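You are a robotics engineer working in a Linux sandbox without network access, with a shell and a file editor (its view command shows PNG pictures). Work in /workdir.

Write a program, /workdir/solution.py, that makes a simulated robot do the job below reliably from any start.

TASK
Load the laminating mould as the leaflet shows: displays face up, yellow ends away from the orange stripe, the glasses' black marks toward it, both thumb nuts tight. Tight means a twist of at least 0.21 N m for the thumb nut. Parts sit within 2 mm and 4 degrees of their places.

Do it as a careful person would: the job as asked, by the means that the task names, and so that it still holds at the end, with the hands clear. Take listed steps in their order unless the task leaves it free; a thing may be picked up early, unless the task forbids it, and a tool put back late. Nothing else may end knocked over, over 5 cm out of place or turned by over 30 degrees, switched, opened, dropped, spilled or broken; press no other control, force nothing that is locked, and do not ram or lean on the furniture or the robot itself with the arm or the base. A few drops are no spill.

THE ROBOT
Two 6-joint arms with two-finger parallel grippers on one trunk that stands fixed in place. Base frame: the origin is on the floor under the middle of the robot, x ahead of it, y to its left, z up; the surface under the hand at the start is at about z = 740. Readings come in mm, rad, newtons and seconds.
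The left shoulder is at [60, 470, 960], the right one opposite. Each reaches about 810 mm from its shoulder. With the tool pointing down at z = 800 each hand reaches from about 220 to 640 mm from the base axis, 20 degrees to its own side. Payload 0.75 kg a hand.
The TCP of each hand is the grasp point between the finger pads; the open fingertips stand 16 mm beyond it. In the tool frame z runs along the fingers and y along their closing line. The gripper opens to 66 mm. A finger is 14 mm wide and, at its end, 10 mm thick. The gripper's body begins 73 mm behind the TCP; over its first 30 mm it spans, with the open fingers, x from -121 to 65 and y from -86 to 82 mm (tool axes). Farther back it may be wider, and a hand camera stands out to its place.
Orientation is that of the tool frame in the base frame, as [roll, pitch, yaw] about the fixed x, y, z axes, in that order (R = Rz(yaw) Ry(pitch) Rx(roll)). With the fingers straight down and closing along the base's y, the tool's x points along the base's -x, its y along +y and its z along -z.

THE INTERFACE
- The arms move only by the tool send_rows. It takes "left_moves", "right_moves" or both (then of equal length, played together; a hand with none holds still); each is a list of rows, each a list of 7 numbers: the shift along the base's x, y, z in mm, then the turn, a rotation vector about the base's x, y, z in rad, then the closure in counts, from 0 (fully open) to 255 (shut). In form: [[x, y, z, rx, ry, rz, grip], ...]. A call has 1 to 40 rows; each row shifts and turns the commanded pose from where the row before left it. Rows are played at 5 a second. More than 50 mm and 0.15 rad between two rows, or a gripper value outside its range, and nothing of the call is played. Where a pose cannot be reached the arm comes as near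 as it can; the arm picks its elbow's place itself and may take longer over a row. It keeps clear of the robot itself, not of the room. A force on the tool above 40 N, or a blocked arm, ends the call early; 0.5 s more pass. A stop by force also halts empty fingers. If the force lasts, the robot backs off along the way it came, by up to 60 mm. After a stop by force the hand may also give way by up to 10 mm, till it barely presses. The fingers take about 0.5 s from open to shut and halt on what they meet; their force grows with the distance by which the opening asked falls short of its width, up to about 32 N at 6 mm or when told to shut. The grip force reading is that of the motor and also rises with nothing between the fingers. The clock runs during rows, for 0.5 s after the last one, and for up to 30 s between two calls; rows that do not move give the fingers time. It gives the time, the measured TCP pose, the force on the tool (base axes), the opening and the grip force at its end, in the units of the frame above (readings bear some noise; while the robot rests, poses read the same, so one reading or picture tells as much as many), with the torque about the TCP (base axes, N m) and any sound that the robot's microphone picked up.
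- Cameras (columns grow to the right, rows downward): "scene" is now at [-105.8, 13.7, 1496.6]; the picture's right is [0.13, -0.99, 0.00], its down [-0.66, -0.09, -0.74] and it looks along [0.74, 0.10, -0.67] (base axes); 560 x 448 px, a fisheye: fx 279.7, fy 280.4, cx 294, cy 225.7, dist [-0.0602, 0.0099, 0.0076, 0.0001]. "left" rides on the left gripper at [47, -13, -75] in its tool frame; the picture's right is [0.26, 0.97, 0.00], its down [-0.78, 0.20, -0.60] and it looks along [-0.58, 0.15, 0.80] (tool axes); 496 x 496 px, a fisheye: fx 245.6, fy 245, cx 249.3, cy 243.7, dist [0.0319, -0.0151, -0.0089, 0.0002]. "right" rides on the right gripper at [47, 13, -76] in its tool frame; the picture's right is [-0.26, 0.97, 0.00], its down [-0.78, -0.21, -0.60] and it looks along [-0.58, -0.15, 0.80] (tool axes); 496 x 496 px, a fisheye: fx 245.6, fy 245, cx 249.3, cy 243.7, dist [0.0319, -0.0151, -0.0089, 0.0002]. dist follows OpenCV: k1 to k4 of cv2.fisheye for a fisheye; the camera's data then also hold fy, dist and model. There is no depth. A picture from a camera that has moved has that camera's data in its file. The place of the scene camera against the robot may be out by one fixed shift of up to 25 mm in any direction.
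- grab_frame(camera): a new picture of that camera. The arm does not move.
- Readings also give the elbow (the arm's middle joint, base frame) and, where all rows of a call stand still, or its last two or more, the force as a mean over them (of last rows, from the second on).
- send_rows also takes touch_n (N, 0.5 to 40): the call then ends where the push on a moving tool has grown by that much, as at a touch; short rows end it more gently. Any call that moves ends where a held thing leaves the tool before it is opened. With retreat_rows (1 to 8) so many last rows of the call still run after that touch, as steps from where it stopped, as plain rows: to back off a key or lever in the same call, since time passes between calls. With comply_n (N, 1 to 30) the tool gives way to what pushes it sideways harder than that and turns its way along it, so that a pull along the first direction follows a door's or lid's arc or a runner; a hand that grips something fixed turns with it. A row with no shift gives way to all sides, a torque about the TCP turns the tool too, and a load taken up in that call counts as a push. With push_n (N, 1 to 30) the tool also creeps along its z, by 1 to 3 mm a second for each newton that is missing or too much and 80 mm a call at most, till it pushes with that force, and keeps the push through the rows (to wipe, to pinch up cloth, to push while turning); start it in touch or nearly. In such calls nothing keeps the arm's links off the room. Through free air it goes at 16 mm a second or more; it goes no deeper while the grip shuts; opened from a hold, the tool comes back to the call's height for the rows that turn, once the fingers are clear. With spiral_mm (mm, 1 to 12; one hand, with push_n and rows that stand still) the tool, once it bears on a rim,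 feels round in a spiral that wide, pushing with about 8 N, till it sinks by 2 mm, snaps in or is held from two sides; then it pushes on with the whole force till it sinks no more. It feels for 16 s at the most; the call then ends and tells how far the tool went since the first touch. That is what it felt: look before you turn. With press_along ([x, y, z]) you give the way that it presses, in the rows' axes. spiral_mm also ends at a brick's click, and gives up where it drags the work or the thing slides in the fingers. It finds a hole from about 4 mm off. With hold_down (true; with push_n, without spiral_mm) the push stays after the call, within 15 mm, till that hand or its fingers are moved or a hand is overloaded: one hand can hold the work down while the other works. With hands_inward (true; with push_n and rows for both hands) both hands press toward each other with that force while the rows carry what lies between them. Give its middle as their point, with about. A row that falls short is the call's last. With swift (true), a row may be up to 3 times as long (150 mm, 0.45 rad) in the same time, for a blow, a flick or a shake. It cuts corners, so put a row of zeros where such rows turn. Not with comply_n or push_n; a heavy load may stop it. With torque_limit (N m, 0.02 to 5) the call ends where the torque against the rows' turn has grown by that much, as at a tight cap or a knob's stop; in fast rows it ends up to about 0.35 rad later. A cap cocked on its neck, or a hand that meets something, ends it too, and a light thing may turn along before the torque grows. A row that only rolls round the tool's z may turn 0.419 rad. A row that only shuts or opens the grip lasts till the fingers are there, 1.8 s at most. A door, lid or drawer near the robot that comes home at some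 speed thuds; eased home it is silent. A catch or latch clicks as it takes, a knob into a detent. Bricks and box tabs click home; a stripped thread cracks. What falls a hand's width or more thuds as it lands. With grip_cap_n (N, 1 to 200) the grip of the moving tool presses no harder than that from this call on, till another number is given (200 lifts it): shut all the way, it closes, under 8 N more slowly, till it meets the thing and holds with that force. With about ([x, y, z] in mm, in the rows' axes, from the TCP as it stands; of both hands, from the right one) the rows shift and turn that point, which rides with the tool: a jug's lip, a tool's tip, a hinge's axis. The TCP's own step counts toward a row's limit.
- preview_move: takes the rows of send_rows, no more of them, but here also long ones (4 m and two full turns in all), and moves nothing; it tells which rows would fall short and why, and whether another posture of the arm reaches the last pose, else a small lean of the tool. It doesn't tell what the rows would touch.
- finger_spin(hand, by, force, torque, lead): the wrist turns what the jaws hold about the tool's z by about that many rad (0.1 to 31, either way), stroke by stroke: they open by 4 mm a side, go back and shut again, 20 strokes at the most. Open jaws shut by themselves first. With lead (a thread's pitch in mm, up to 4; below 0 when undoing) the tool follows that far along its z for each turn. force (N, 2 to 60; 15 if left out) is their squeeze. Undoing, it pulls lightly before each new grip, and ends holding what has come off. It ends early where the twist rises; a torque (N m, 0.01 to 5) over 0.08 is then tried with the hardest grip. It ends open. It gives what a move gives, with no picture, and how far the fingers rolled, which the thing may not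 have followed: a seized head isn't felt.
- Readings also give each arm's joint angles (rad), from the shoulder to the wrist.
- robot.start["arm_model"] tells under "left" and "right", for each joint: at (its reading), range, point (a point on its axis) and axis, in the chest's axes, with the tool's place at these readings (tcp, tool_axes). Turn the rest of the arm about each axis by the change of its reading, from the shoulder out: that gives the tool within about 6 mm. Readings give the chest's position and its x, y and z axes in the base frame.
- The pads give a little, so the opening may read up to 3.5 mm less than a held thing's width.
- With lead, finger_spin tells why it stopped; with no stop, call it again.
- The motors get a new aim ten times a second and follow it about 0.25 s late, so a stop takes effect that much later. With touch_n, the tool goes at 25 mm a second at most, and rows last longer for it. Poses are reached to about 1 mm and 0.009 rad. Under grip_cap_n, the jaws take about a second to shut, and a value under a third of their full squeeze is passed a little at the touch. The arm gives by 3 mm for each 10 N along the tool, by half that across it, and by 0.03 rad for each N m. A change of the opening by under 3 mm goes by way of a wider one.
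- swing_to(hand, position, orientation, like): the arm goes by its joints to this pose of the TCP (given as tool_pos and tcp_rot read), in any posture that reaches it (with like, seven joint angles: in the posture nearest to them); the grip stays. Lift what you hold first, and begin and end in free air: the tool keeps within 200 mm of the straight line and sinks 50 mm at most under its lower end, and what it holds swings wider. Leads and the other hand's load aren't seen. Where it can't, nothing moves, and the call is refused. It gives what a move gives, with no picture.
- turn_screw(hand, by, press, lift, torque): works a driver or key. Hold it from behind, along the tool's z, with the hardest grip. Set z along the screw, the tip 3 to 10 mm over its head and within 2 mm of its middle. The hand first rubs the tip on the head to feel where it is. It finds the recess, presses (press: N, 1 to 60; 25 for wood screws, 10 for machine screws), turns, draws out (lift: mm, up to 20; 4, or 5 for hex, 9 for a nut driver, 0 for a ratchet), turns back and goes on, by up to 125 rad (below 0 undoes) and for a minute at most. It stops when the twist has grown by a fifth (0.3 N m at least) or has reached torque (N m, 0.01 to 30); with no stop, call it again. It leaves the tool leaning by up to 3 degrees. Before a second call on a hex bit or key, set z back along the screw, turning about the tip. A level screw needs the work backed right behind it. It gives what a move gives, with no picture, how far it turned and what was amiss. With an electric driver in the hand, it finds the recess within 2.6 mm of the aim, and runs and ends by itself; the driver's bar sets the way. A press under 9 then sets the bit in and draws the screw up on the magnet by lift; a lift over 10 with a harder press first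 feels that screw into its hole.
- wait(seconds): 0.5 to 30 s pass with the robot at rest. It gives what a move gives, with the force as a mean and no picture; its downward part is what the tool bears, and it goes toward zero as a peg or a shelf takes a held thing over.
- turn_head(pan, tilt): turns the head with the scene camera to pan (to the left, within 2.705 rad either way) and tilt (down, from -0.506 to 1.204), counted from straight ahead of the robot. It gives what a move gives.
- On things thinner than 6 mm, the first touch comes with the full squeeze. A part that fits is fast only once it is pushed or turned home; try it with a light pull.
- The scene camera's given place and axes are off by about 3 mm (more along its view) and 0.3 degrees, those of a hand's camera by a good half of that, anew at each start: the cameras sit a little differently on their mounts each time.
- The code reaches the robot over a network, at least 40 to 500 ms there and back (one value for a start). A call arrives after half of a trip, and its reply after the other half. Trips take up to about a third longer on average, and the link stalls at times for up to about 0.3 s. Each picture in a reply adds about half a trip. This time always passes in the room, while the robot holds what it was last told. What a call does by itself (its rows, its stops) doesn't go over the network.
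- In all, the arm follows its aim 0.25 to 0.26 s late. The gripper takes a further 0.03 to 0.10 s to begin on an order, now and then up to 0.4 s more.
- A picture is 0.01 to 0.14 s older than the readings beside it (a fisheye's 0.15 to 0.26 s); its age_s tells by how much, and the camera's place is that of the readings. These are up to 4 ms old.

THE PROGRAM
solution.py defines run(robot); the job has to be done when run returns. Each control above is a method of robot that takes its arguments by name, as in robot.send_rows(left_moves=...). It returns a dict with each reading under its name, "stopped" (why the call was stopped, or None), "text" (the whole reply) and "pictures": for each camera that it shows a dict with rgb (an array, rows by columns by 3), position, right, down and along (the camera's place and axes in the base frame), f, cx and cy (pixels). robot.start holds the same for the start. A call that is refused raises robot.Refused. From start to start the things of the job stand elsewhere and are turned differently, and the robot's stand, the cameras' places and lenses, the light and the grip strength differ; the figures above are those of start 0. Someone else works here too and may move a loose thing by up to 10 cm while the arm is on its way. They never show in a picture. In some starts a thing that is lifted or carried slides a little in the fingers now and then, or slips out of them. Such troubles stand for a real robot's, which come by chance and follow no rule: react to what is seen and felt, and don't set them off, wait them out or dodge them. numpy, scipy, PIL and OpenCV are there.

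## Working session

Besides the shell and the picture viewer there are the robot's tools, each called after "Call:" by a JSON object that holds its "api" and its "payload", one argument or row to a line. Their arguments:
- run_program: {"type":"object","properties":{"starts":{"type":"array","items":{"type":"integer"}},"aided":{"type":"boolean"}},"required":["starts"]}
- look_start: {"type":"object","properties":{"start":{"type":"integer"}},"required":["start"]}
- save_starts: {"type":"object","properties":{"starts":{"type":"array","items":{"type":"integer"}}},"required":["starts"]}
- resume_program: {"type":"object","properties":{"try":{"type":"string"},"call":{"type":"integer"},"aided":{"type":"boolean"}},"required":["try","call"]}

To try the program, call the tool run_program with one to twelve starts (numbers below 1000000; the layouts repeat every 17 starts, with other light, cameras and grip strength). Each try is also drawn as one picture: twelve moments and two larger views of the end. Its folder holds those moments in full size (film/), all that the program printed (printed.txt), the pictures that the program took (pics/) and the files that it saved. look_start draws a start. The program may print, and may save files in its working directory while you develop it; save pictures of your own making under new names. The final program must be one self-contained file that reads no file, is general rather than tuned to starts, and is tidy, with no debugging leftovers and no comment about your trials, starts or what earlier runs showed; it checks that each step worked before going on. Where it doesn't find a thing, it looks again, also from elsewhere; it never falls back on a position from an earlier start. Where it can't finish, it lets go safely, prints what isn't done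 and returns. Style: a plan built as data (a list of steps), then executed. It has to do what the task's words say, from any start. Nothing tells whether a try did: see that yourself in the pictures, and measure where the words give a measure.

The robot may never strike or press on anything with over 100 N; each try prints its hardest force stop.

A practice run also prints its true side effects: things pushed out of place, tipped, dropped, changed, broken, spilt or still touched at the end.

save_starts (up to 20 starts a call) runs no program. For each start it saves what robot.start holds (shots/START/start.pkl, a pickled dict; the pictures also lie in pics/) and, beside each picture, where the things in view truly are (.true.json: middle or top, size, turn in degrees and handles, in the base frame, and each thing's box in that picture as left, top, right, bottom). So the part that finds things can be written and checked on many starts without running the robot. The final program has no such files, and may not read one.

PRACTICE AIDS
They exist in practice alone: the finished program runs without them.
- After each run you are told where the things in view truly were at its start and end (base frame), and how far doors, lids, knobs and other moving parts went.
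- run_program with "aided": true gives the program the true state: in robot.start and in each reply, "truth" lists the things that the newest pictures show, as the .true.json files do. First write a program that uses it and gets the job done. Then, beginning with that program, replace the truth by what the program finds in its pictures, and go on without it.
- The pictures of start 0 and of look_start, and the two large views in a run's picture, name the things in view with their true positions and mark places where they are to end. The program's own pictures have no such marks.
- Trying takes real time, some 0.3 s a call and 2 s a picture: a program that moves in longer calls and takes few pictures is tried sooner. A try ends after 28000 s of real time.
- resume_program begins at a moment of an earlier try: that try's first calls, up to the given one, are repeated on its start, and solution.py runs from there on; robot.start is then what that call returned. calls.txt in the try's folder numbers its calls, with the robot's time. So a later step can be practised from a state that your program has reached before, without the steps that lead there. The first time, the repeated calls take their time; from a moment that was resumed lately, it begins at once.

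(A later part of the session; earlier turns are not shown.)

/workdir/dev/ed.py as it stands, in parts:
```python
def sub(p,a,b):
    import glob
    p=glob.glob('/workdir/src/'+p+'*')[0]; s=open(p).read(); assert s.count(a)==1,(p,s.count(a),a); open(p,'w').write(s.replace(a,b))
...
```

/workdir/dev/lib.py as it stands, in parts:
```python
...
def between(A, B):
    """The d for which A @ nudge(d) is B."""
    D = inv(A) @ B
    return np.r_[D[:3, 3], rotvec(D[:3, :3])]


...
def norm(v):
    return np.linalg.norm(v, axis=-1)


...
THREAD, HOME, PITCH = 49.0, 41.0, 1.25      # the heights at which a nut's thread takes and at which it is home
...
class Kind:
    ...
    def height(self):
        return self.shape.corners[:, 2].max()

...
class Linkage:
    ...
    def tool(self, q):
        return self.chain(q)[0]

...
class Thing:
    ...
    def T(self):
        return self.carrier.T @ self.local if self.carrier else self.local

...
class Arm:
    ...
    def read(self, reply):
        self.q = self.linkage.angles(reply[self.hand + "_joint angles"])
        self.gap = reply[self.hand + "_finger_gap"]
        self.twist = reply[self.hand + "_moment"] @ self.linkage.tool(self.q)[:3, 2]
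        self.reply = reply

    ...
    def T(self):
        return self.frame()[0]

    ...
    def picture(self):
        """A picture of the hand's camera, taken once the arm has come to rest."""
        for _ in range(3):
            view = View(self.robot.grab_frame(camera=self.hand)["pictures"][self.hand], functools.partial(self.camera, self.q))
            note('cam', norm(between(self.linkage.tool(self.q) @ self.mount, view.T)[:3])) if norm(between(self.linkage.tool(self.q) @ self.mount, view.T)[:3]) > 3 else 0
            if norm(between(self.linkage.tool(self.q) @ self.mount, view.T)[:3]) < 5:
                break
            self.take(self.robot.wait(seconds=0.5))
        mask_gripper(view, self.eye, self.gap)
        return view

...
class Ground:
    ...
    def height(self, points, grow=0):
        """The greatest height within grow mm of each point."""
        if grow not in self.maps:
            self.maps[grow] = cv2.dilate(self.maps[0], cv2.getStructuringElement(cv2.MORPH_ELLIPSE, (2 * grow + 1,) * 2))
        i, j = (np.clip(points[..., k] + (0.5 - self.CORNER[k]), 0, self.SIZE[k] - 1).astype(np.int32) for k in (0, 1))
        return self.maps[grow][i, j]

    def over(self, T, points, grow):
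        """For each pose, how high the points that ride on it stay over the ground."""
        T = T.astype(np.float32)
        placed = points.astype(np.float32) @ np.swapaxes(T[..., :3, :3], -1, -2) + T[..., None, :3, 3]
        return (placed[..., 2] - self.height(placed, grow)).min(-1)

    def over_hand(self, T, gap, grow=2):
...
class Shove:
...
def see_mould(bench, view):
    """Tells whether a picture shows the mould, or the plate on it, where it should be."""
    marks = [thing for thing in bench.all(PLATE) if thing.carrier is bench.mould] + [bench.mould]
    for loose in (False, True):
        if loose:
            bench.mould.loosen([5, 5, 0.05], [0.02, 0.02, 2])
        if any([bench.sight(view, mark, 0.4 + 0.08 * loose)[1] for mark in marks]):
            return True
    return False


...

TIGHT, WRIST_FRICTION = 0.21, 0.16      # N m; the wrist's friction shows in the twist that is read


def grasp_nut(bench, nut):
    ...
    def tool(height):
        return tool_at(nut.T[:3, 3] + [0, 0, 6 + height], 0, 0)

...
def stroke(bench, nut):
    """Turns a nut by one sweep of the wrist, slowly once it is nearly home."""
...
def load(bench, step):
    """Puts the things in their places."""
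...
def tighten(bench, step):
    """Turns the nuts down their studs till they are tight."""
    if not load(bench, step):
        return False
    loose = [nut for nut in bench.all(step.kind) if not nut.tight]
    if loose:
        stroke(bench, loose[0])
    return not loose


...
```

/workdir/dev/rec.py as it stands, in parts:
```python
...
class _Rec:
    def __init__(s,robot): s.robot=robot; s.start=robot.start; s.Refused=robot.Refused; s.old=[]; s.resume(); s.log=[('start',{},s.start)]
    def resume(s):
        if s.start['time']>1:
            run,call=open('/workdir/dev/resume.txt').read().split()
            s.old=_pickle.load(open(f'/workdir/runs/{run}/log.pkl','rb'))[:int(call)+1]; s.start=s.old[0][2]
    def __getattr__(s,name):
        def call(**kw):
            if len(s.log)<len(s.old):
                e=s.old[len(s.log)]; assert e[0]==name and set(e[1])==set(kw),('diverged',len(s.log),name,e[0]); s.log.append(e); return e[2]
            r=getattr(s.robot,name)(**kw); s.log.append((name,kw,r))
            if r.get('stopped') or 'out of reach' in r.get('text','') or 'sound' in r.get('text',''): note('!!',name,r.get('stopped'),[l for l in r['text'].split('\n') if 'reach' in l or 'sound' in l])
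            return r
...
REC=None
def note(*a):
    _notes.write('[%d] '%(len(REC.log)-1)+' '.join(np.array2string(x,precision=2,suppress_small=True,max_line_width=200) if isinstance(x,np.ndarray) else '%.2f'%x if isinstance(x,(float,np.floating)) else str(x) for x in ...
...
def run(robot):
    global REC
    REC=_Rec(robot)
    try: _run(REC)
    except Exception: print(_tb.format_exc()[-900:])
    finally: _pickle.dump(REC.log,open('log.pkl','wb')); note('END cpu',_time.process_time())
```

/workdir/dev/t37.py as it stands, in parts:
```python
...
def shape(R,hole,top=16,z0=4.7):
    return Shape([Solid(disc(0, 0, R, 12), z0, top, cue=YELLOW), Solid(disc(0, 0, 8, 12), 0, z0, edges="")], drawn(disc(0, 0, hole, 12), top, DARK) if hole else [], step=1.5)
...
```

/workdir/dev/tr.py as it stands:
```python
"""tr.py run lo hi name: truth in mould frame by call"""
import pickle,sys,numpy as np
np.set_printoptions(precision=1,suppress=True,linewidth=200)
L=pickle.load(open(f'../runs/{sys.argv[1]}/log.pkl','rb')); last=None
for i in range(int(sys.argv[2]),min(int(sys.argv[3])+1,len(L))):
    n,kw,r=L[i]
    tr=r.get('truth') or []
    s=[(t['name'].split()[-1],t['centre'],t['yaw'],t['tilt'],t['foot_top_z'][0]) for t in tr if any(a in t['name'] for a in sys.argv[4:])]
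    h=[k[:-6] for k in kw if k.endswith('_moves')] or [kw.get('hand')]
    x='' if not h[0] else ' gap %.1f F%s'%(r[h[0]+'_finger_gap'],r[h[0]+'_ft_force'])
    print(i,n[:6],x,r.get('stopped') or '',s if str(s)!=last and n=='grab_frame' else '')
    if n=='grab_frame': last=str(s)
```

```bash
cd /workdir/dev && export OMP_NUM_THREADS=1 OPENBLAS_NUM_THREADS=1 && cat v2.py | head -30; python tr.py 021_start33 350 360 display glass pad | cut -c1-600; python v2.py 021_33:352,359 021_32:248,255 021_31:191,198 raw
```

```text
"""v2.py run:call[,call..] ... [raw] [big] [z=x0,y0,size]: pictures with believed things"""
from ba import *
import sys
KN={k.name:k for k in (MOULD,REST,GUIDE,PLATE,NUT,PAD,DISPLAY,GLASS)}
a=sys.argv[1:]; ims=[]; lab=[]; z=[tuple(map(int,x[2:].split(','))) for x in a if x.startswith('z=')]
x0,y0,size=z[0] if z else (48,40,400); s=470/size*(2 if 'big' in a else 1)
for spec in [x for x in a if ':' in x]:
    run,calls=spec.split(':'); L=pickle.load(open(f'../runs/{run.replace("_","_start")}/log.pkl','rb')); cs=[]
    for x in calls.split(','):
        lo,hi=map(int,x.split('-')) if '-' in x else (int(x),int(x))
        cs+=[i for i in range(lo,min(hi+1,len(L))) if L[i][0]=='grab_frame']
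    for i in cs:
        n,kw,r=L[i]; v=View(r['pictures'][kw['camera']])
        im=cv2.resize(v.rgb,None,fx=s,fy=s,interpolation=cv2.INTER_CUBIC)
        for j,(k,T) in enumerate(r.get('things',[]) if 'raw' not in a else []):
            T=inv(r['cam'])@T; S=KN[k].shape; P=apply(T,S.points[S.visible(inv(T)[:3,3])])
            for u in (v.project(P[P[:,2]>5])+0.5)*s-0.5: cv2.circle(im,(int(round(u[0])),int(round(u[1]))),0,((255,0,255),(0,255,0),(0,200,255))[min(j,1+j%2)],-1)
        ims.append(im[int(y0*s):int((y0+size)*s),int(x0*s):int((x0+size)*s)]); lab.append(f'{run}:{i}')
sheet(ims,min(len(ims),2 if 'big' in a else 4),'a',labels=lab)
350 send_r  gap 59.7 F[-2.0, -0.7, -0.9]  
351 send_r  gap 65.8 F[1.7, 1.4, -0.3]  
352 grab_f   [('pad', [380.0, 73.0, 766.0], 90.0, 0, 764.0), ('pad', [380.0, -23.0, 766.0], 90.0, 0, 764.0), ('display', [626.0, -35.0, 752.0], -175.0, 0, 751.0), ('display', [380.0, 73.0, 769.0], -90.0, 0, 768.0), ('glass', [561.0, 147.0, 753.0], -178.0, 1, 751.0), ('glass', [632.0, 110.0, 752.0], -106.0, 0, 751.0)]
353 send_r  gap 65.8 F[2.0, 1.6, -1.0]  
354 grab_f   
355 send_r  gap 65.8 F[-1.0, -0.8, -0.3]  
356 send_r  gap 65.8 F[7.8, 5.9, 0.4]  
357 grab_f   
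358 send_r  gap 65.8 F[4.0, 3.5, -0.6]  
359 grab_f   
360 send_r  gap 65.8 F[-5.2, -2.9, 0.5]  Traceback (most recent call last):
  File "/workdir/dev/v2.py", line 8, in <module>
    run,calls=spec.split(':'); L=pickle.load(open(f'../runs/{run.replace("_","_start")}/log.pkl','rb')); cs=[]
                                             ~~~~^^^^^^^^^^^^^^^^^^^^^^^^^^^^^^^^^^^^^^^^^^^^^^^^^^^^^
FileNotFoundError: [Errno 2] No such file or directory: '../runs/021_start31/log.pkl'
```

```bash
cd /workdir/dev && python v2.py 021_33:340-372 021_32:243-256 raw
```

```text
(no output)
```

View /workdir/pics/a.png

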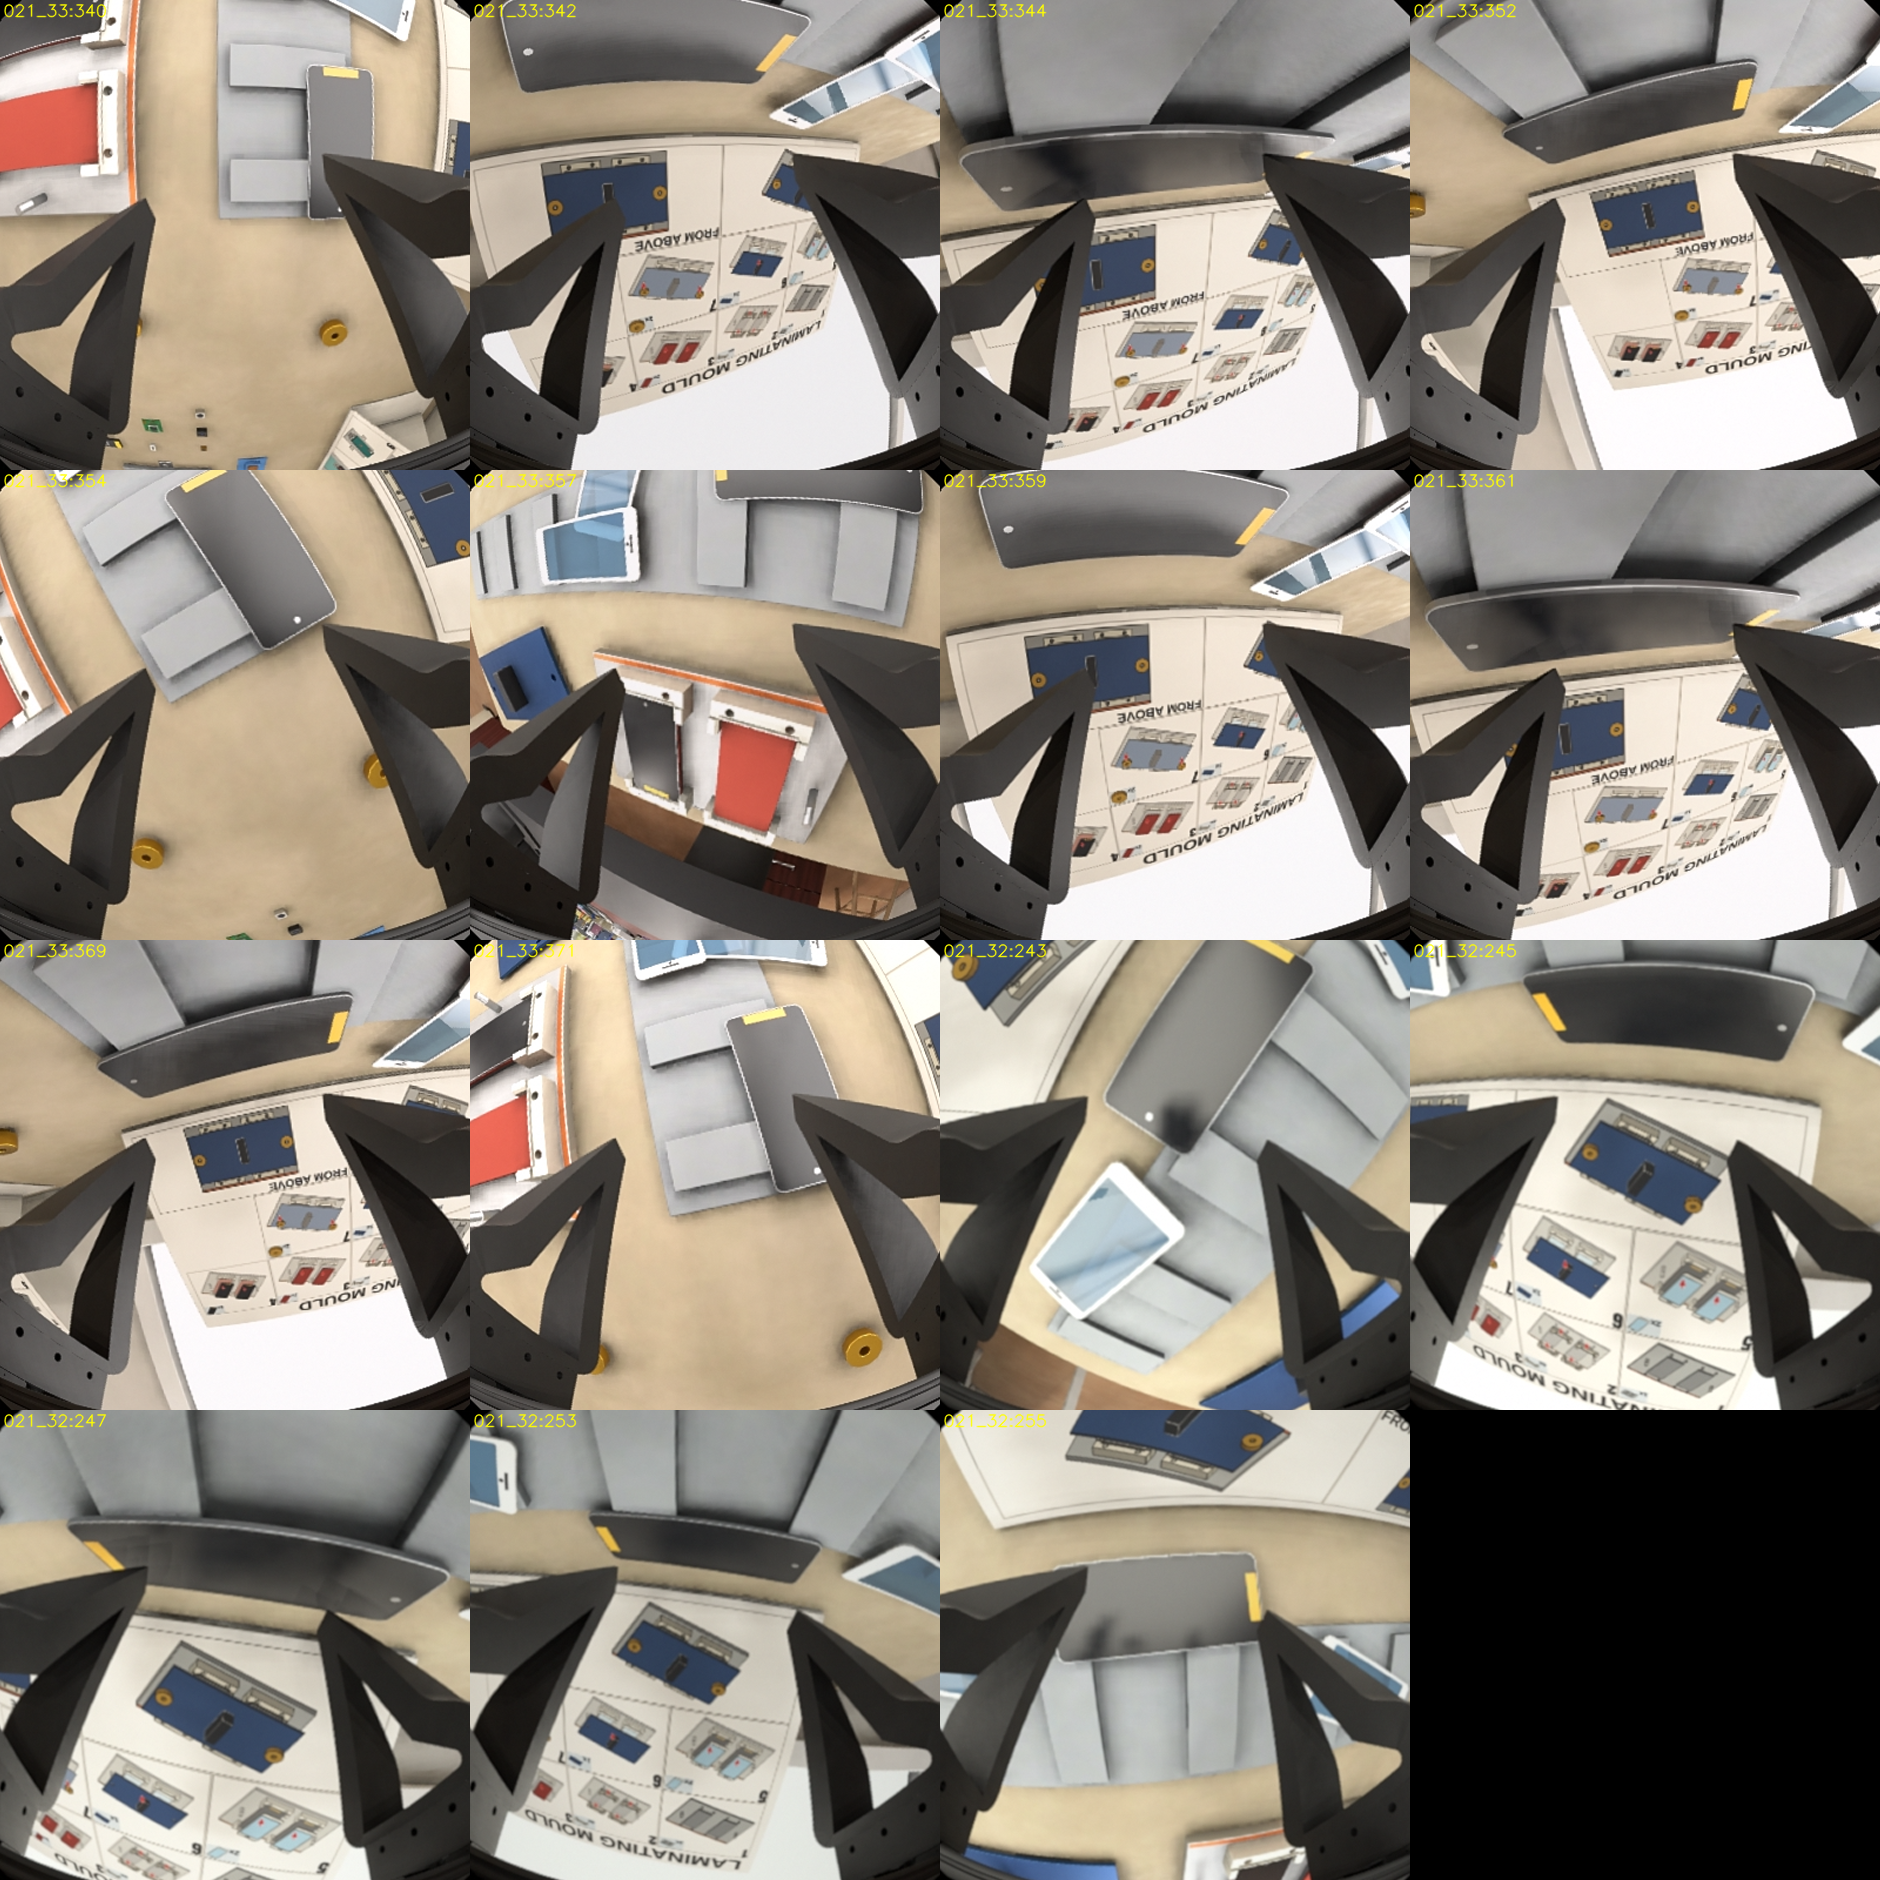

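```bash
cd /workdir/dev && cat > shv2.py <<'E'
import re,glob,sys,pickle,numpy as np
from scipy.spatial.transform import Rotation as Ro
np.set_printoptions(precision=1,suppress=True,linewidth=200)
for d in sorted(sum([glob.glob(f'../runs/{r}_start*') for r in sys.argv[1].split(',')],[])):
    try: L=pickle.load(open(d+'/log.pkl','rb'))
    except Exception: continue
    for l in open(d+'/notes.txt'):
        c=int(l[1:l.index(']')]) if l[0]=='[' else 0
        if 'SHOVE' in l: mv=l.strip().replace('MOVE ','').replace('SHOVE','')
        if ' pressed ' in l: a=c
        if ' drawn ' in l: b=c
        if ' shoved ' in l:
            h=[k[:-6] for k in L[a][1] if k.endswith('_moves')][0]
            R=Ro.from_euler('xyz',L[a][2][h+'_tcp_rot']).as_matrix()
            sh=lambda i:[t for t in L[i][2].get('truth',[]) if t['name'][:3]==mv.split()[1][:3]]
            i0=max(i for i in range(a) if L[i][0]=='grab_frame' and sh(i)); i1=min([i for i in range(b,len(L)) if L[i][0]=='grab_frame' and sh(i)] or [i0])
            p=np.array(re.findall(r'-?\d+',mv.split('(')[1])[:2],float)
            t0=min(sh(i0),key=lambda t:np.hypot(*(t['centre'][:2]-p))); t1=min(sh(i1),key=lambda t:np.hypot(*(t['centre'][:2]-p)))
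            print(d[-2:],mv,'lean %.2f'%np.arcsin(R[2,0]),'F',np.round(L[a][2][h+'_ft_force']).astype(int),np.round(L[b][2][h+'_ft_force']).astype(int),'tilt',t0['tilt'],t1['tilt'],'moved',(np.array(t1['centre'])-t0['centre'])[:2].astype(int),int(t1['yaw']-t0['yaw']))
E
python shv2.py 021
```

```text
Traceback (most recent call last):
  File "/workdir/dev/shv2.py", line 16, in <module>
    i0=max(i for i in range(a) if L[i][0]=='grab_frame' and sh(i)); i1=min([i for i in range(b,len(L)) if L[i][0]=='grab_frame' and sh(i)] or [i0])
ValueError: max() iterable argument is empty
```

```bash
cd /workdir/dev && sed -i "s/for t in L\[i\]\[2\].get('truth',\[\]) if t\['name'\]\[:3\]/for t in L[i][2].get('truth',[]) if t['name'].split()[-1][:3]/" shv2.py && python shv2.py 021 2>&1 | tail -40
```

```text
18 [270] dis(663,382,-0.8)L* 4.4[7,-33,15]g66 lean -0.30 F [-6  1  2] [-8  3  2] tilt 0 0 moved [ 10 -24] 6
27 [307] gla(638,262,-0.2)L* 3.8[7,12,7]g66 lean -0.30 F [-5  2  3] [-6  2  4] tilt 0 0 moved [2 6] 1
32 [230] dis(658,162,6.2)L* 3.4[-45,5,11]g66 lean -0.60 F [-6  4  4] [ 7 -4 -3] tilt 11 11 moved [0 0] 0
32 [245] dis(657,162,5.2)L* 4.4[-48,11,5]g66 lean -0.59 F [-8  4  4] [ 6 -4 -3] tilt 11 11 moved [1 0] 1
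32 [255] dis(657,162,5.4)L* 5.4[-51,9,2]g66 lean -0.60 F [-5  2  4] [ 6 -3 -2] tilt 11 11 moved [-1  1] 0
32 [268] dis(657,162,6.0)L* 6.4[-47,4,4]g66 lean -0.60 F [-5  3  3] [ 7 -3 -1] tilt 11 11 moved [-4  2] 5
32 [336] gla(639,314,9.5)L* 2.3[-25,24,-1]g66 lean -0.31 F [-4  0  4] [ 6 -2 -1] tilt 14 0 moved [-15  15] 3
33 [205] dis(632,-27,11.2)R* 6.4[-32,-27,-30]g60 lean -0.83 F [-6 -6  3] [-5 -5  2] tilt 0 0 moved [0 0] 0
33 [252] dis(630,-27,10.0)R* 6.4[-47,-2,-21]g66 lean -0.85 F [-5 -6  4] [-3 -5  3] tilt 0 0 moved [-1  0] 0
33 [281] dis(631,-27,10.7)R* 6.5[-25,-22,-22]g60 lean -0.83 F [-7 -4  4] [ 6  5 -2] tilt 0 0 moved [0 0] 0
33 [292] dis(636,-29,6.3)R* 7.4[-38,-3,-31]g60 lean -0.82 F [-6 -4  1] [-5 -5  2] tilt 0 0 moved [0 0] -1
33 [314] dis(629,-28,7.3)R* 8.3[-23,-23,-26]g60 lean -0.85 F [-1  1  1] [-5 -4  4] tilt 0 0 moved [0 0] 0
33 [342] dis(630,-26,10.6)R* 6.4[-37,0,-29]g60 lean -0.83 F [-6 -5  2] [-3 -3  4] tilt 0 0 moved [0 0] 0
33 [359] dis(630,-28,10.8)R* 7.1[-38,-4,-30]g60 lean -0.83 F [-6 -5  3] [-5 -7  4] tilt 0 0 moved [0 0] 0
33 [376] dis(630,-28,11.0)R* 8.6[-36,-32,-22]g66 lean -0.84 F [-3 -6  5] [-1 -2  0] tilt 0 0 moved [-1 -1] 0
33 [393] dis(629,-28,10.9)R* 9.6[-30,5,-23]g60 lean -0.83 F [-6 -5  3] [-4 -5  4] tilt 0 0 moved [0 0] 0
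33 [404] dis(629,-28,10.9)R* 10.2[-36,-1,-27]g60 lean -0.83 F [-6 -5  4] [-3 -3  4] tilt 0 0 moved [0 0] -1
33 [425] dis(629,-29,11.1)R* 11.0[-28,-23,-27]g60 lean -0.83 F [-6 -4  3] [-1 -2  2] tilt 0 0 moved [0 0] 0
33 [436] dis(629,-29,10.9)R* 12.3[-36,-20,-26]g60 lean -0.83 F [-5 -5  4] [-2 -2  1] tilt 0 0 moved [-1  0] 0
33 [456] dis(629,-29,11.0)R* 12.2[-40,2,-25]g60 lean -0.70 F [-4 -2  2] [-4 -5  4] tilt 0 0 moved [-6 -2] 355
33 [470] dis(624,-29,10.7)R* 13.7[-17,-27,-23]g60 lean -0.69 F [-7 -6  2] [ 0  0 -1] tilt 0 0 moved [-1 -3] -3
33 [481] dis(618,-36,12.7)R* 14.6[-18,-7,-15]g60 lean -0.71 F [-7 -5  5] [-3 -4  1] tilt 0 0 moved [-3 -2] -2
34 [266] gla(593,-135,10.5)R* 3.3[-35,-30,0]g66 lean -0.37 F [1 1 4] [ 6  5 -1] tilt 0 0 moved [-11 -10] 0
34 [277] dis(580,-42,6.9)R* 4.4[-26,34,6]g60 lean -0.65 F [-6 -4  3] [ 6  2 -1] tilt 7 11 moved [-16  24] 5
34 [327] gla(582,-146,11.3)R* 3.8[-24,-12,0]g66 lean -0.37 F [-3 -1  4] [ 7  3 -1] tilt 0 0 moved [-6 -2] 3
39 [239] gla(621,-158,14.2)R* 4.3[-45,-27,0]g66 lean -0.48 F [-5 -2  2] [ 7  4 -2] tilt 2 0 moved [ 2 41] 19
39 [306] gla(622,-119,9.4)R* 3.4[-34,-20,15]g66 lean -0.48 F [-7 -4  4] [ 7  4 -1] tilt 9 9 moved [-5 -2] 5
39 [318] gla(616,-121,10.3)R* 4.1[-22,-12,16]g66 lean 0.48 F [1 0 3] [8 5 0] tilt 9 9 moved [-3 -1] 5
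```

```bash
cd /workdir/dev && python - <<'E'
s=open('shv2.py').read()
s=s.replace("if ' pressed ' in l: a=c","V=lambda l:np.array(re.findall(r'-?\\d+\\.?\\d*',l[l.index('[',5):]),float)\n        if ' pressed ' in l: a=c; pa=V(l)").replace("if ' drawn ' in l: b=c","if ' drawn ' in l: b=c; pb=V(l)")
s=s.replace("'F',np.round(L[a][2][h+'_ft_force']).astype(int),np.round(L[b][2][h+'_ft_force']).astype(int),","'dz %.1f %.1f'%(R[2]@pa[:3],R[2]@pb[:3]),")
open('shv2.py','w').write(s)
E
python shv2.py 021 | cut -d' ' -f1,2,4-
```

```text
18 [270] 4.4[7,-33,15]g66 lean -0.30 dz 1.9 1.9 tilt 0 0 moved [ 10 -24] 6
27 [307] 3.8[7,12,7]g66 lean -0.30 dz 2.8 2.7 tilt 0 0 moved [2 6] 1
32 [230] 3.4[-45,5,11]g66 lean -0.60 dz 4.2 1.2 tilt 11 11 moved [0 0] 0
32 [245] 4.4[-48,11,5]g66 lean -0.59 dz 3.8 2.0 tilt 11 11 moved [1 0] 1
32 [255] 5.4[-51,9,2]g66 lean -0.60 dz 5.1 1.5 tilt 11 11 moved [-1  1] 0
32 [268] 6.4[-47,4,4]g66 lean -0.60 dz 4.0 4.4 tilt 11 11 moved [-4  2] 5
32 [336] 2.3[-25,24,-1]g66 lean -0.31 dz 3.9 4.6 tilt 14 0 moved [-15  15] 3
33 [205] 6.4[-32,-27,-30]g60 lean -0.83 dz 3.5 -0.5 tilt 0 0 moved [0 0] 0
33 [252] 6.4[-47,-2,-21]g66 lean -0.85 dz 2.4 1.6 tilt 0 0 moved [-1  0] 0
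33 [281] 6.5[-25,-22,-22]g60 lean -0.83 dz 3.2 2.5 tilt 0 0 moved [0 0] 0
33 [292] 7.4[-38,-3,-31]g60 lean -0.82 dz 3.3 1.2 tilt 0 0 moved [0 0] -1
33 [314] 8.3[-23,-23,-26]g60 lean -0.85 dz 4.8 4.2 tilt 0 0 moved [0 0] 0
33 [342] 6.4[-37,0,-29]g60 lean -0.83 dz 2.7 0.4 tilt 0 0 moved [0 0] 0
33 [359] 7.1[-38,-4,-30]g60 lean -0.83 dz 2.1 1.3 tilt 0 0 moved [0 0] 0
33 [376] 8.6[-36,-32,-22]g66 lean -0.84 dz 4.3 1.6 tilt 0 0 moved [-1 -1] 0
33 [393] 9.6[-30,5,-23]g60 lean -0.83 dz 3.7 3.9 tilt 0 0 moved [0 0] 0
33 [404] 10.2[-36,-1,-27]g60 lean -0.83 dz 2.3 0.8 tilt 0 0 moved [0 0] -1
33 [425] 11.0[-28,-23,-27]g60 lean -0.83 dz 2.5 3.6 tilt 0 0 moved [0 0] 0
33 [436] 12.3[-36,-20,-26]g60 lean -0.83 dz 2.6 4.4 tilt 0 0 moved [-1  0] 0
33 [456] 12.2[-40,2,-25]g60 lean -0.70 dz 3.8 2.3 tilt 0 0 moved [-6 -2] 355
33 [470] 13.7[-17,-27,-23]g60 lean -0.69 dz 3.2 2.7 tilt 0 0 moved [-1 -3] -3
33 [481] 14.6[-18,-7,-15]g60 lean -0.71 dz 3.0 3.7 tilt 0 0 moved [-3 -2] -2
34 [266] 3.3[-35,-30,0]g66 lean -0.37 dz 3.8 4.5 tilt 0 0 moved [-11 -10] 0
34 [277] 4.4[-26,34,6]g60 lean -0.65 dz 0.7 3.1 tilt 7 11 moved [-16  24] 5
34 [327] 3.8[-24,-12,0]g66 lean -0.37 dz 3.2 4.4 tilt 0 0 moved [-6 -2] 3
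39 [239] 4.3[-45,-27,0]g66 lean -0.48 dz 3.5 2.5 tilt 2 0 moved [ 2 41] 19
39 [306] 3.4[-34,-20,15]g66 lean -0.48 dz 3.6 2.9 tilt 9 9 moved [-5 -2] 5
39 [318] 4.1[-22,-12,16]g66 lean 0.48 dz 2.9 3.4 tilt 9 9 moved [-3 -1] 5
```

```bash
cd /workdir/dev && cat ed.py && python - <<'E'
from ed import *
sub('55','''        T = T.astype(np.float32)
        placed = points.astype(np.float32) @ np.swapaxes(T[..., :3, :3], -1, -2) + T[..., None, :3, 3]
        return (placed[..., 2] - self.height(placed, grow)).min(-1)
''','''        least = []
        for part in np.array_split(np.float32(T).reshape(-1, 4, 4), 1 + T.size * len(points) // 4_000_000):
            placed = np.float32(points) @ np.swapaxes(part[:, :3, :3], 1, 2) + part[:, None, :3, 3]
            least.append((placed[..., 2] - self.height(placed, grow)).min(-1))
        return np.concatenate(least).reshape(T.shape[:-2])[()]
''')
sub('50','''            note('cam', norm(between(self.linkage.tool(self.q) @ self.mount, view.T)[:3])) if norm(between(self.linkage.tool(self.q) @ self.mount, view.T)[:3]) > 3 else 0
''','')
sub('50','view.T)[:3]) < 5:','view.T)[:3]) < 9:')
sub('85','''    if loose:
        stroke(bench, loose[0])
''','''    if loose:
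        stroke(bench, min(loose, key=lambda nut: (nut.screwed > RUN_DOWN, min(norm((arm.T - nut.T)[:3, 3]) for arm in bench.arms))))
''')
sub('85','"""Turns the nuts down their studs till they are tight."""','"""Runs both nuts down to the plate before it tightens either, so that the plate stays level."""')
sub('80','''TIGHT, WRIST_FRICTION = 0.21, 0.16      # N m; the wrist's friction shows in the twist that is read
''','''TIGHT, WRIST_FRICTION = 0.21, 0.16      # N m; the wrist's friction shows in the twist that is read
RUN_DOWN = 2 * np.pi * (THREAD - HOME - 1.5) / PITCH        # the turn that brings a nut close to the plate
''')
s=open('rec.py').read()
s=s.replace("r=getattr(s.robot,name)(**kw); s.log.append((name,kw,r))","s.flush(); r=getattr(s.robot,name)(**kw); s.log.append((name,kw,r))")
s=s.replace("    def resume(s):","    done=0\n    def flush(s):\n        with open('log.stream','ab') as f:\n            for i in range(s.done,len(s.log)): _pickle.dump(s.log[i],f); s.log[i]=s.log[i] if i==len(s.log)-1 else None\n        if s.done: s.log[s.done-1]=None if s.done<len(s.log) else s.log[s.done-1]\n        s.done=len(s.log)\n    def resume(s):")
s=s.replace("finally: _pickle.dump(REC.log,open('log.pkl','wb')); note('END cpu',_time.process_time())","finally: REC.flush(); import resource; note('END cpu',_time.process_time(),'rss',resource.getrusage(0).ru_maxrss//1024)")
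open('rec.py','w').write(s)
E
cat > pack.py <<'E'
"""pack.py RUN: log.stream -> log.pkl"""
import glob,os,pickle,sys
for f in glob.glob(f'/workdir/runs/{sys.argv[1]}*/log.stream'):
    L=[]; h=open(f,'rb')
    try:
        while True: L.append(pickle.load(h))
    except Exception: pass
    pickle.dump(L,open(f[:-6]+'pkl','wb')); os.remove(f)
E
cat tro.sh; cat replay.py; cat t29.py; df -h /workdir | tail -1; du -sh /workdir/runs
```

```text
def sub(p,a,b):
    import glob
    p=glob.glob('/workdir/src/'+p+'*')[0]; s=open(p).read(); assert s.count(a)==1,(p,s.count(a),a); open(p,'w').write(s.replace(a,b))
def cut(p,a,b,new=''):
    import glob
    p=glob.glob('/workdir/src/'+p+'*')[0]; s=open(p).read(); i=s.index(a); j=s.index(b,i) if b else len(s); open(p,'w').write(s[:i]+new+s[j:])
#!/bin/bash
for d in /workdir/runs/$1_start*; do echo -n "${d##*start}: "; grep TROUBLE $d/notes.txt | sed 's/TROUBLE//; s/ the / /g; s/is not where it should be/LOST/; s/end guide/gui/; s/thumb //; s/press //; s/fingers missed/miss/; s/is not seated/unseated/; s/  */ /g' | uniq -f1 -c | sed 's/^ *1 //; s/^ *\([0-9]*\) \[/\1x[/' | tr '\n' ';' | cut -c1-${W:-420}; echo; done
"""usage: from replay import *; S=load_solution(path); S['_run'](Replay(run))"""
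import pickle,glob,numpy as np
class End(BaseException): pass
class Replay:
    Refused=type('Refused',(Exception,),{})
    def __init__(s,run,stop=None,strict=True):
        s.full=pickle.load(open(f'/workdir/runs/{run}/log.pkl','rb')); s.start=s.full[0][2]; s.log=s.full[:1]; s.stop=stop or len(s.full); s.strict=strict
    def __getattr__(s,name):
        def call(**kw):
            n=len(s.log)
            if n>=s.stop: raise End()
            e=s.full[n]
            if s.strict and (e[0]!=name or set(kw)!=set(e[1])): print('diverged at',n,name,list(kw),e[0],list(e[1])); raise End()
            s.log.append(e); return e[2]
        return call
def fmt(a): return ' '.join(np.array2string(x,precision=2,suppress_small=True,max_line_width=200) if isinstance(x,np.ndarray) else '%.2f'%x if isinstance(x,float) else str(x) for x in a)
def program(run,path=None,stop=None,quiet=True):
    src=open(path or f'/workdir/runs/{run}/solution.py').read().split('\nimport pickle as _pickle')[0]
    import types,sys
    M=types.ModuleType('sol'); sys.modules['sol']=M; G=M.__dict__; exec(compile(src,'sol','exec'),G); R=Replay(run,stop); G['REC']=R; G['describe']=lambda m:''; G['D6']=np.array([1,1,1,57.3,57.3,57.3])
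    G['note']=(lambda *a:None) if quiet else (lambda *a:print('[%d]'%(len(R.log)-1),fmt(a)))
    return G,R
from cache import *
from scipy.optimize import linear_sum_assignment
STEPS=[(GUIDE,[[flat(sx*BAY,sy*PIN_Y,DECK,np.pi*(sy>0))] for sx in (-1,1) for sy in (1,-1)]),
 (PAD,[[flat(s*BAY,0,24,y) for y in (0,np.pi)] for s in (-1,1)]),(DISPLAY,[[flat(s*BAY,0,28)] for s in (-1,1)]),(GLASS,[[flat(s*BAY,0,30)] for s in (-1,1)]),
 (PLATE,[[flat(0,0,31,y) for y in (0,np.pi)]]),(NUT,[[flat(s*STUD_X,0,50,y) for y in np.arange(12)*np.pi/6] for s in (-1,1)])]
def desc(m):
    t=m.thing; s=' '+t.kind.name.split()[-1][:3]+'(%d,%d)'%tuple(t.T[:2,3])+m.arm.hand[0].upper()
    if isinstance(m,Shove): d=(t.T@m.to); return s+'SHOVE%.1f[%d,%d,%d]g%d'%(m.risk,*(d[:2,3]-t.T[:2,3]),np.degrees(yaw_of(m.to)),m.gap)
    H=m.hold.after; lean=np.arcsin(H[2,0]); sk=np.degrees(norm(between(m.hold.before,H)[3:])); p=apply(H,[0,0,TIP])
    return s+'%.1f/%.1f'%(m.hold.risk,m.risk)+('l%.2f'%lean if abs(lean)>.01 else '')+('s%d'%sk if sk>1 else '')+('r%.2f'%H[2,1] if abs(H[2,1])>.01 else '')+('>(%d,%d,%d)'%tuple(m.to[:3,3]-[0,0,740]) if not m.final else '')
for i in [int(a) for a in sys.argv[1:] if a.isdigit()]:
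    B,v,cv,V,tr=U(open(f'/workdir/cache/f{i}.pkl','rb')).load(); t0=time.process_time(); out=[]
    v.known_ridges={}; B.top=TableTop(v,B.things)
    for t in B.things: t.shoves=0
    for kind,places in STEPS:
        places=[B.mould.T@np.array(p) for p in places]
        while places:
            things=[t for t in B.all(kind) if t.carrier is None]
            R=[Routes(B,t,*B.covers(t)) for t in things]
            legs=[[r.best(p) for p in places] for r in R]
            C=np.array([[l.risk if l else 12 for l in row] for row in legs])
            a,b=min(zip(*linear_sum_assignment(C)),key=lambda ab:C[ab]+20*len(B.covers(things[ab[0]])))
            t=things[a]; g=places.pop(b); s=''; n=0
            goals=lambda u: g if u is t else B.mould.T@np.array([p for k,ps in STEPS if k is u.kind for q in ps for p in q])
            while n<9:
                u=next(x for x in [t]+B.covers(t) if not x.under)
                m=next_move(B,u,goals,u is not t); n+=1
                if m is None: s+=' NONE '+u.kind.name+str(u.T[:2,3].round()); break
                s+=desc(m); B.uncover(m.thing)
                if isinstance(m,Shove):
                    m.thing.local=m.thing.T@m.to; m.thing.shoves+=1
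                    for o in overlapping(B,m.thing): o.under.append(m.thing)
                elif m.final: break
                else: m.thing.local=m.to
            t.local=g[0]; t.hand_to(B.mould); B.uncover(t)
            if 'v' in sys.argv or (n>1 and kind is not NUT) or m is None or m.risk>3: out.append(s)
    print(i,'%.0fs'%(time.process_time()-t0),' |'.join(out),flush=True)
/dev/vda        252G  8.2G   73G  11% /
6.0G	/workdir/runs
```

```bash
cd /workdir && cat src/65_stock.py src/45_belief.py | grep -v '^$'
```

```text
# ---------------------------------------------------------------- taking stock of the table
def find_mould(bench):
    """Finds the mould with the head's camera, and gives that picture."""
    for pan, tilt in ((0, 0.8), (0.35, 0.85), (-0.35, 0.85), (0, 1.05), (0, 0.55)):
        view = bench.overview(pan, tilt)
        camera, wide = view.camera()[0], spread([6, 6, 1], [0.2, 0.2, 3])
        fits = [fit(view, MOULD.shape, inv(camera) @ T, wide) for _, T in candidates(view, MOULD, LOW, HIGH)]
        fits = [f for f in fits if f and f.share > 0.47 and f.support > 100]
        if fits:
            T = max(fits, key=lambda f: f.share * f.support ** 0.5).T
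            T = camera @ T @ (HALF_TURN if marks(view, MOULD, T).argmax() else np.eye(4))
            bench.mould = bench.mould or bench.add(MOULD, T, spread(1, 1))
            bench.mould.put(flat(*T[:2, 3], TABLE, yaw_of(T)), [20, 20, 0.1], [0.03, 0.03, 2])
            bench.sight(view, bench.mould, 0.45)
            return view
    raise Trouble("the mould is not to be seen")
def calibrate(bench, arm):
    """Shows the mould to a hand's camera from several sides, which tells the errors of the arm."""
    postures, good = [], 0
    while good < 5:
        if len(postures) - good in (3, 6):
            find_mould(bench)
        if len(postures) - good > 8:
            raise Trouble(f"the {arm.hand} hand's camera does not find the mould")
        points = apply(bench.mould.T, lattice((-110, -40, 40, 110), (-75, 0, 75), (DECK,)))
        view = bench.view_of(arm, points, *((170, 290) if good else (260, 330)), postures)
        postures.append(arm.q)
        good += bench.sight(view, bench.mould)[1]
class TableTop:
    """Where the head's camera shows the table to be bare but for the things of the job."""
    CELL = 4.0
    def __init__(self, view, things):
        plan = view.from_above(LOW, HIGH, TABLE, self.CELL)
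        taken = view.shadows([thing for thing in things if thing.kind is not BOARD], LOW, plan.clear.shape, TABLE, self.CELL)
        beside = ~taken & (cv2.dilate(taken.astype(np.uint8), np.ones((15, 15), np.uint8)) > 0)
        colour = np.log(plan.smooth + 8)
        colour -= np.median(colour[beside], 0)
        light = colour.mean(2)
        bare = (norm(colour - light[..., None]) < 0.07) & (np.abs(light) < 0.25) & (plan.clear > 0)
        x, y, width, height = cv2.boundingRect(np.uint8(taken))
        among = cv2.rectangle(np.zeros_like(plan.clear), (x - 3, y - 3), (x + width + 15, y + height + 3), 1, -1)
        mask = cv2.morphologyEx(np.uint8(bare | taken), cv2.MORPH_CLOSE, np.ones((2, 2), np.uint8))
        self.mask = cv2.erode(mask, np.ones((5, 5), np.uint8), borderValue=0) & among > 0
    def bare(self, points):
        j, i = (np.clip((points[..., k] - LOW[k]) / self.CELL + 0.5, 0, self.mask.shape[1 - k] - 1).astype(int) for k in (0, 1))
        return self.mask[i, j]
def take_stock(bench):
    """Finds all the things of the job, and learns the arms' errors on the way."""
    overview = find_mould(bench)
    for arm in bench.arms:
        calibrate(bench, arm)
    boards = discover(bench, [overview], [BOARD], *BACK)
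    views = bench.survey(LOW, HIGH)
    for board in boards:
        bench.forget(board)
    discover(bench, [overview] + views, [BOARD], *BACK)
    discover(bench, [overview] + views, [PLATE])
    discover(bench, views, SHEETS)
    discover(bench, [overview] + views, [REST, GUIDE, NUT])
    for sheet in sorted(bench.all(*SHEETS), key=lambda sheet: -len(bench.covers(sheet))):
        sheet.loosen([0, 0, 2], [1.5, 1.5, 0])
        bench.lay(sheet)
    bench.top = TableTop(overview, bench.things)
# ---------------------------------------------------------------- what is known, and how well
class Trouble(Exception):
    """A step did not go as meant."""
class Lost(Trouble):
    """A thing is not where it was thought to be."""
    def __init__(self, thing):
        super().__init__(f"the {thing.kind.name} is not where it should be")
        self.thing = thing
class Belief:
    """One Gaussian over the errors of the arms and cameras and the poses of the things."""
    def __init__(self):
        self.cov = np.zeros((0, 0))
        self.members = []
    def enrol(self, member, cov):
        member.slot = np.arange(len(cov)) + len(self.cov)
        self.cov = np.pad(self.cov, (0, len(cov)))
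        self.members.append(member)
        self.reset(member.slot, cov)
    def reset(self, slot, cov):
        self.cov[slot] = self.cov[:, slot] = 0
        self.loosen(slot, cov)
    def loosen(self, slot, cov):
        self.cov[np.ix_(slot, slot)] += cov
    def step(self, frame, local, slot=None):
        """A frame within a frame. Each is a pose, and how the errors nudge it."""
        J = adjoint(inv(local)) @ frame[1]
        if slot is not None:
            J[:, slot] += np.eye(6)
        return frame[0] @ local, J
    def base(self):
        return np.eye(4), np.zeros((6, len(self.cov)))
    def relative(self, outer, inner):
        """The pose of one frame in another, how the errors nudge it, and its covariance."""
        (A, Ja), (B, Jb) = outer(), inner()
        T = inv(A) @ B
        H = Jb - adjoint(inv(T)) @ Ja
        return T, H, H @ self.cov @ H.T + spread(0.02, 0.005)
    def learn(self, outer, inner, T, info, noise):
        """Takes in a fit: T is the pose found under this belief widened by noise, info what the picture added."""
        now, H, cov = self.relative(outer, inner)
        T = now @ nudge(cov @ np.linalg.solve(cov + noise, between(now, T)))
        for _ in range(3):
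            now, H, cov = self.relative(outer, inner)
            change = self.cov @ H.T @ np.linalg.solve(cov, between(now, T))
            for member in self.members:
                member.correct(change[member.slot])
        link = self.cov @ H.T
        self.cov -= link @ np.linalg.solve(np.eye(6) + info @ (cov + noise), info) @ link.T
        self.cov = (self.cov + self.cov.T) / 2
    def measure(self, outer, inner, T, cov):
        """Takes in that one frame stands at T in the other, give or take cov."""
        now, _, prior = self.relative(outer, inner)
        found = now @ nudge(prior @ np.linalg.solve(prior + cov, between(now, T)))
        self.learn(outer, inner, found, np.linalg.inv(cov), 0)
class Thing:
    """A thing on the table. Its pose is kept in the frame of what carries it: the table, the mould or a hand."""
    def __init__(self, belief, kind, T, cov):
        self.belief, self.kind, self.shape = belief, kind, kind.tracked
        self.carrier, self.local = None, T
        self.under = []         # the sheets that lie on it
        self.ends = 0.0         # how sure it is which end is which
        self.fresh = False      # whether it was seen from close by since it last moved
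        self.seat_failed = False    # whether it was seen not to sit right, where it lies now
        self.misses = 0         # how often a hand has failed to take it
        self.shoves = 0         # how often it was drawn along
        self.screwed = 0.0      # how far a nut was turned down its stud (rad)
        self.tight = False
        belief.enrol(self, cov)
    def correct(self, d):
        self.local = self.local @ nudge(d)
    def frame(self):
        return self.belief.step(self.carrier.frame() if self.carrier else self.belief.base(), self.local, self.slot)
    @property
    def T(self):
        return self.carrier.T @ self.local if self.carrier else self.local
    def hand_to(self, carrier):
        self.local, H, _ = self.belief.relative(carrier.frame if carrier else self.belief.base, self.frame)
        self.carrier, cov = carrier, self.belief.cov
        cov[self.slot] = H @ cov
        cov[:, self.slot] = cov @ H.T
    def turn(self, by):
        """Takes the thing's frame to be turned by that much against what it was."""
        self.local, A, cov = self.local @ by, adjoint(inv(by)), self.belief.cov
        cov[self.slot] = A @ cov[self.slot]
        cov[:, self.slot] = cov[:, self.slot] @ A.T
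    def loosen(self, mm, degrees):
        """Adds doubt along the thing's axes, or along the tool's if a hand holds it."""
        A = adjoint(inv(self.local)) if isinstance(self.carrier, Arm) else np.eye(6)
        self.belief.loosen(self.slot, A @ spread(mm, degrees) @ A.T)
    def put(self, local, mm, degrees):
        self.local = local
        self.belief.reset(self.slot, spread(mm, degrees))
```

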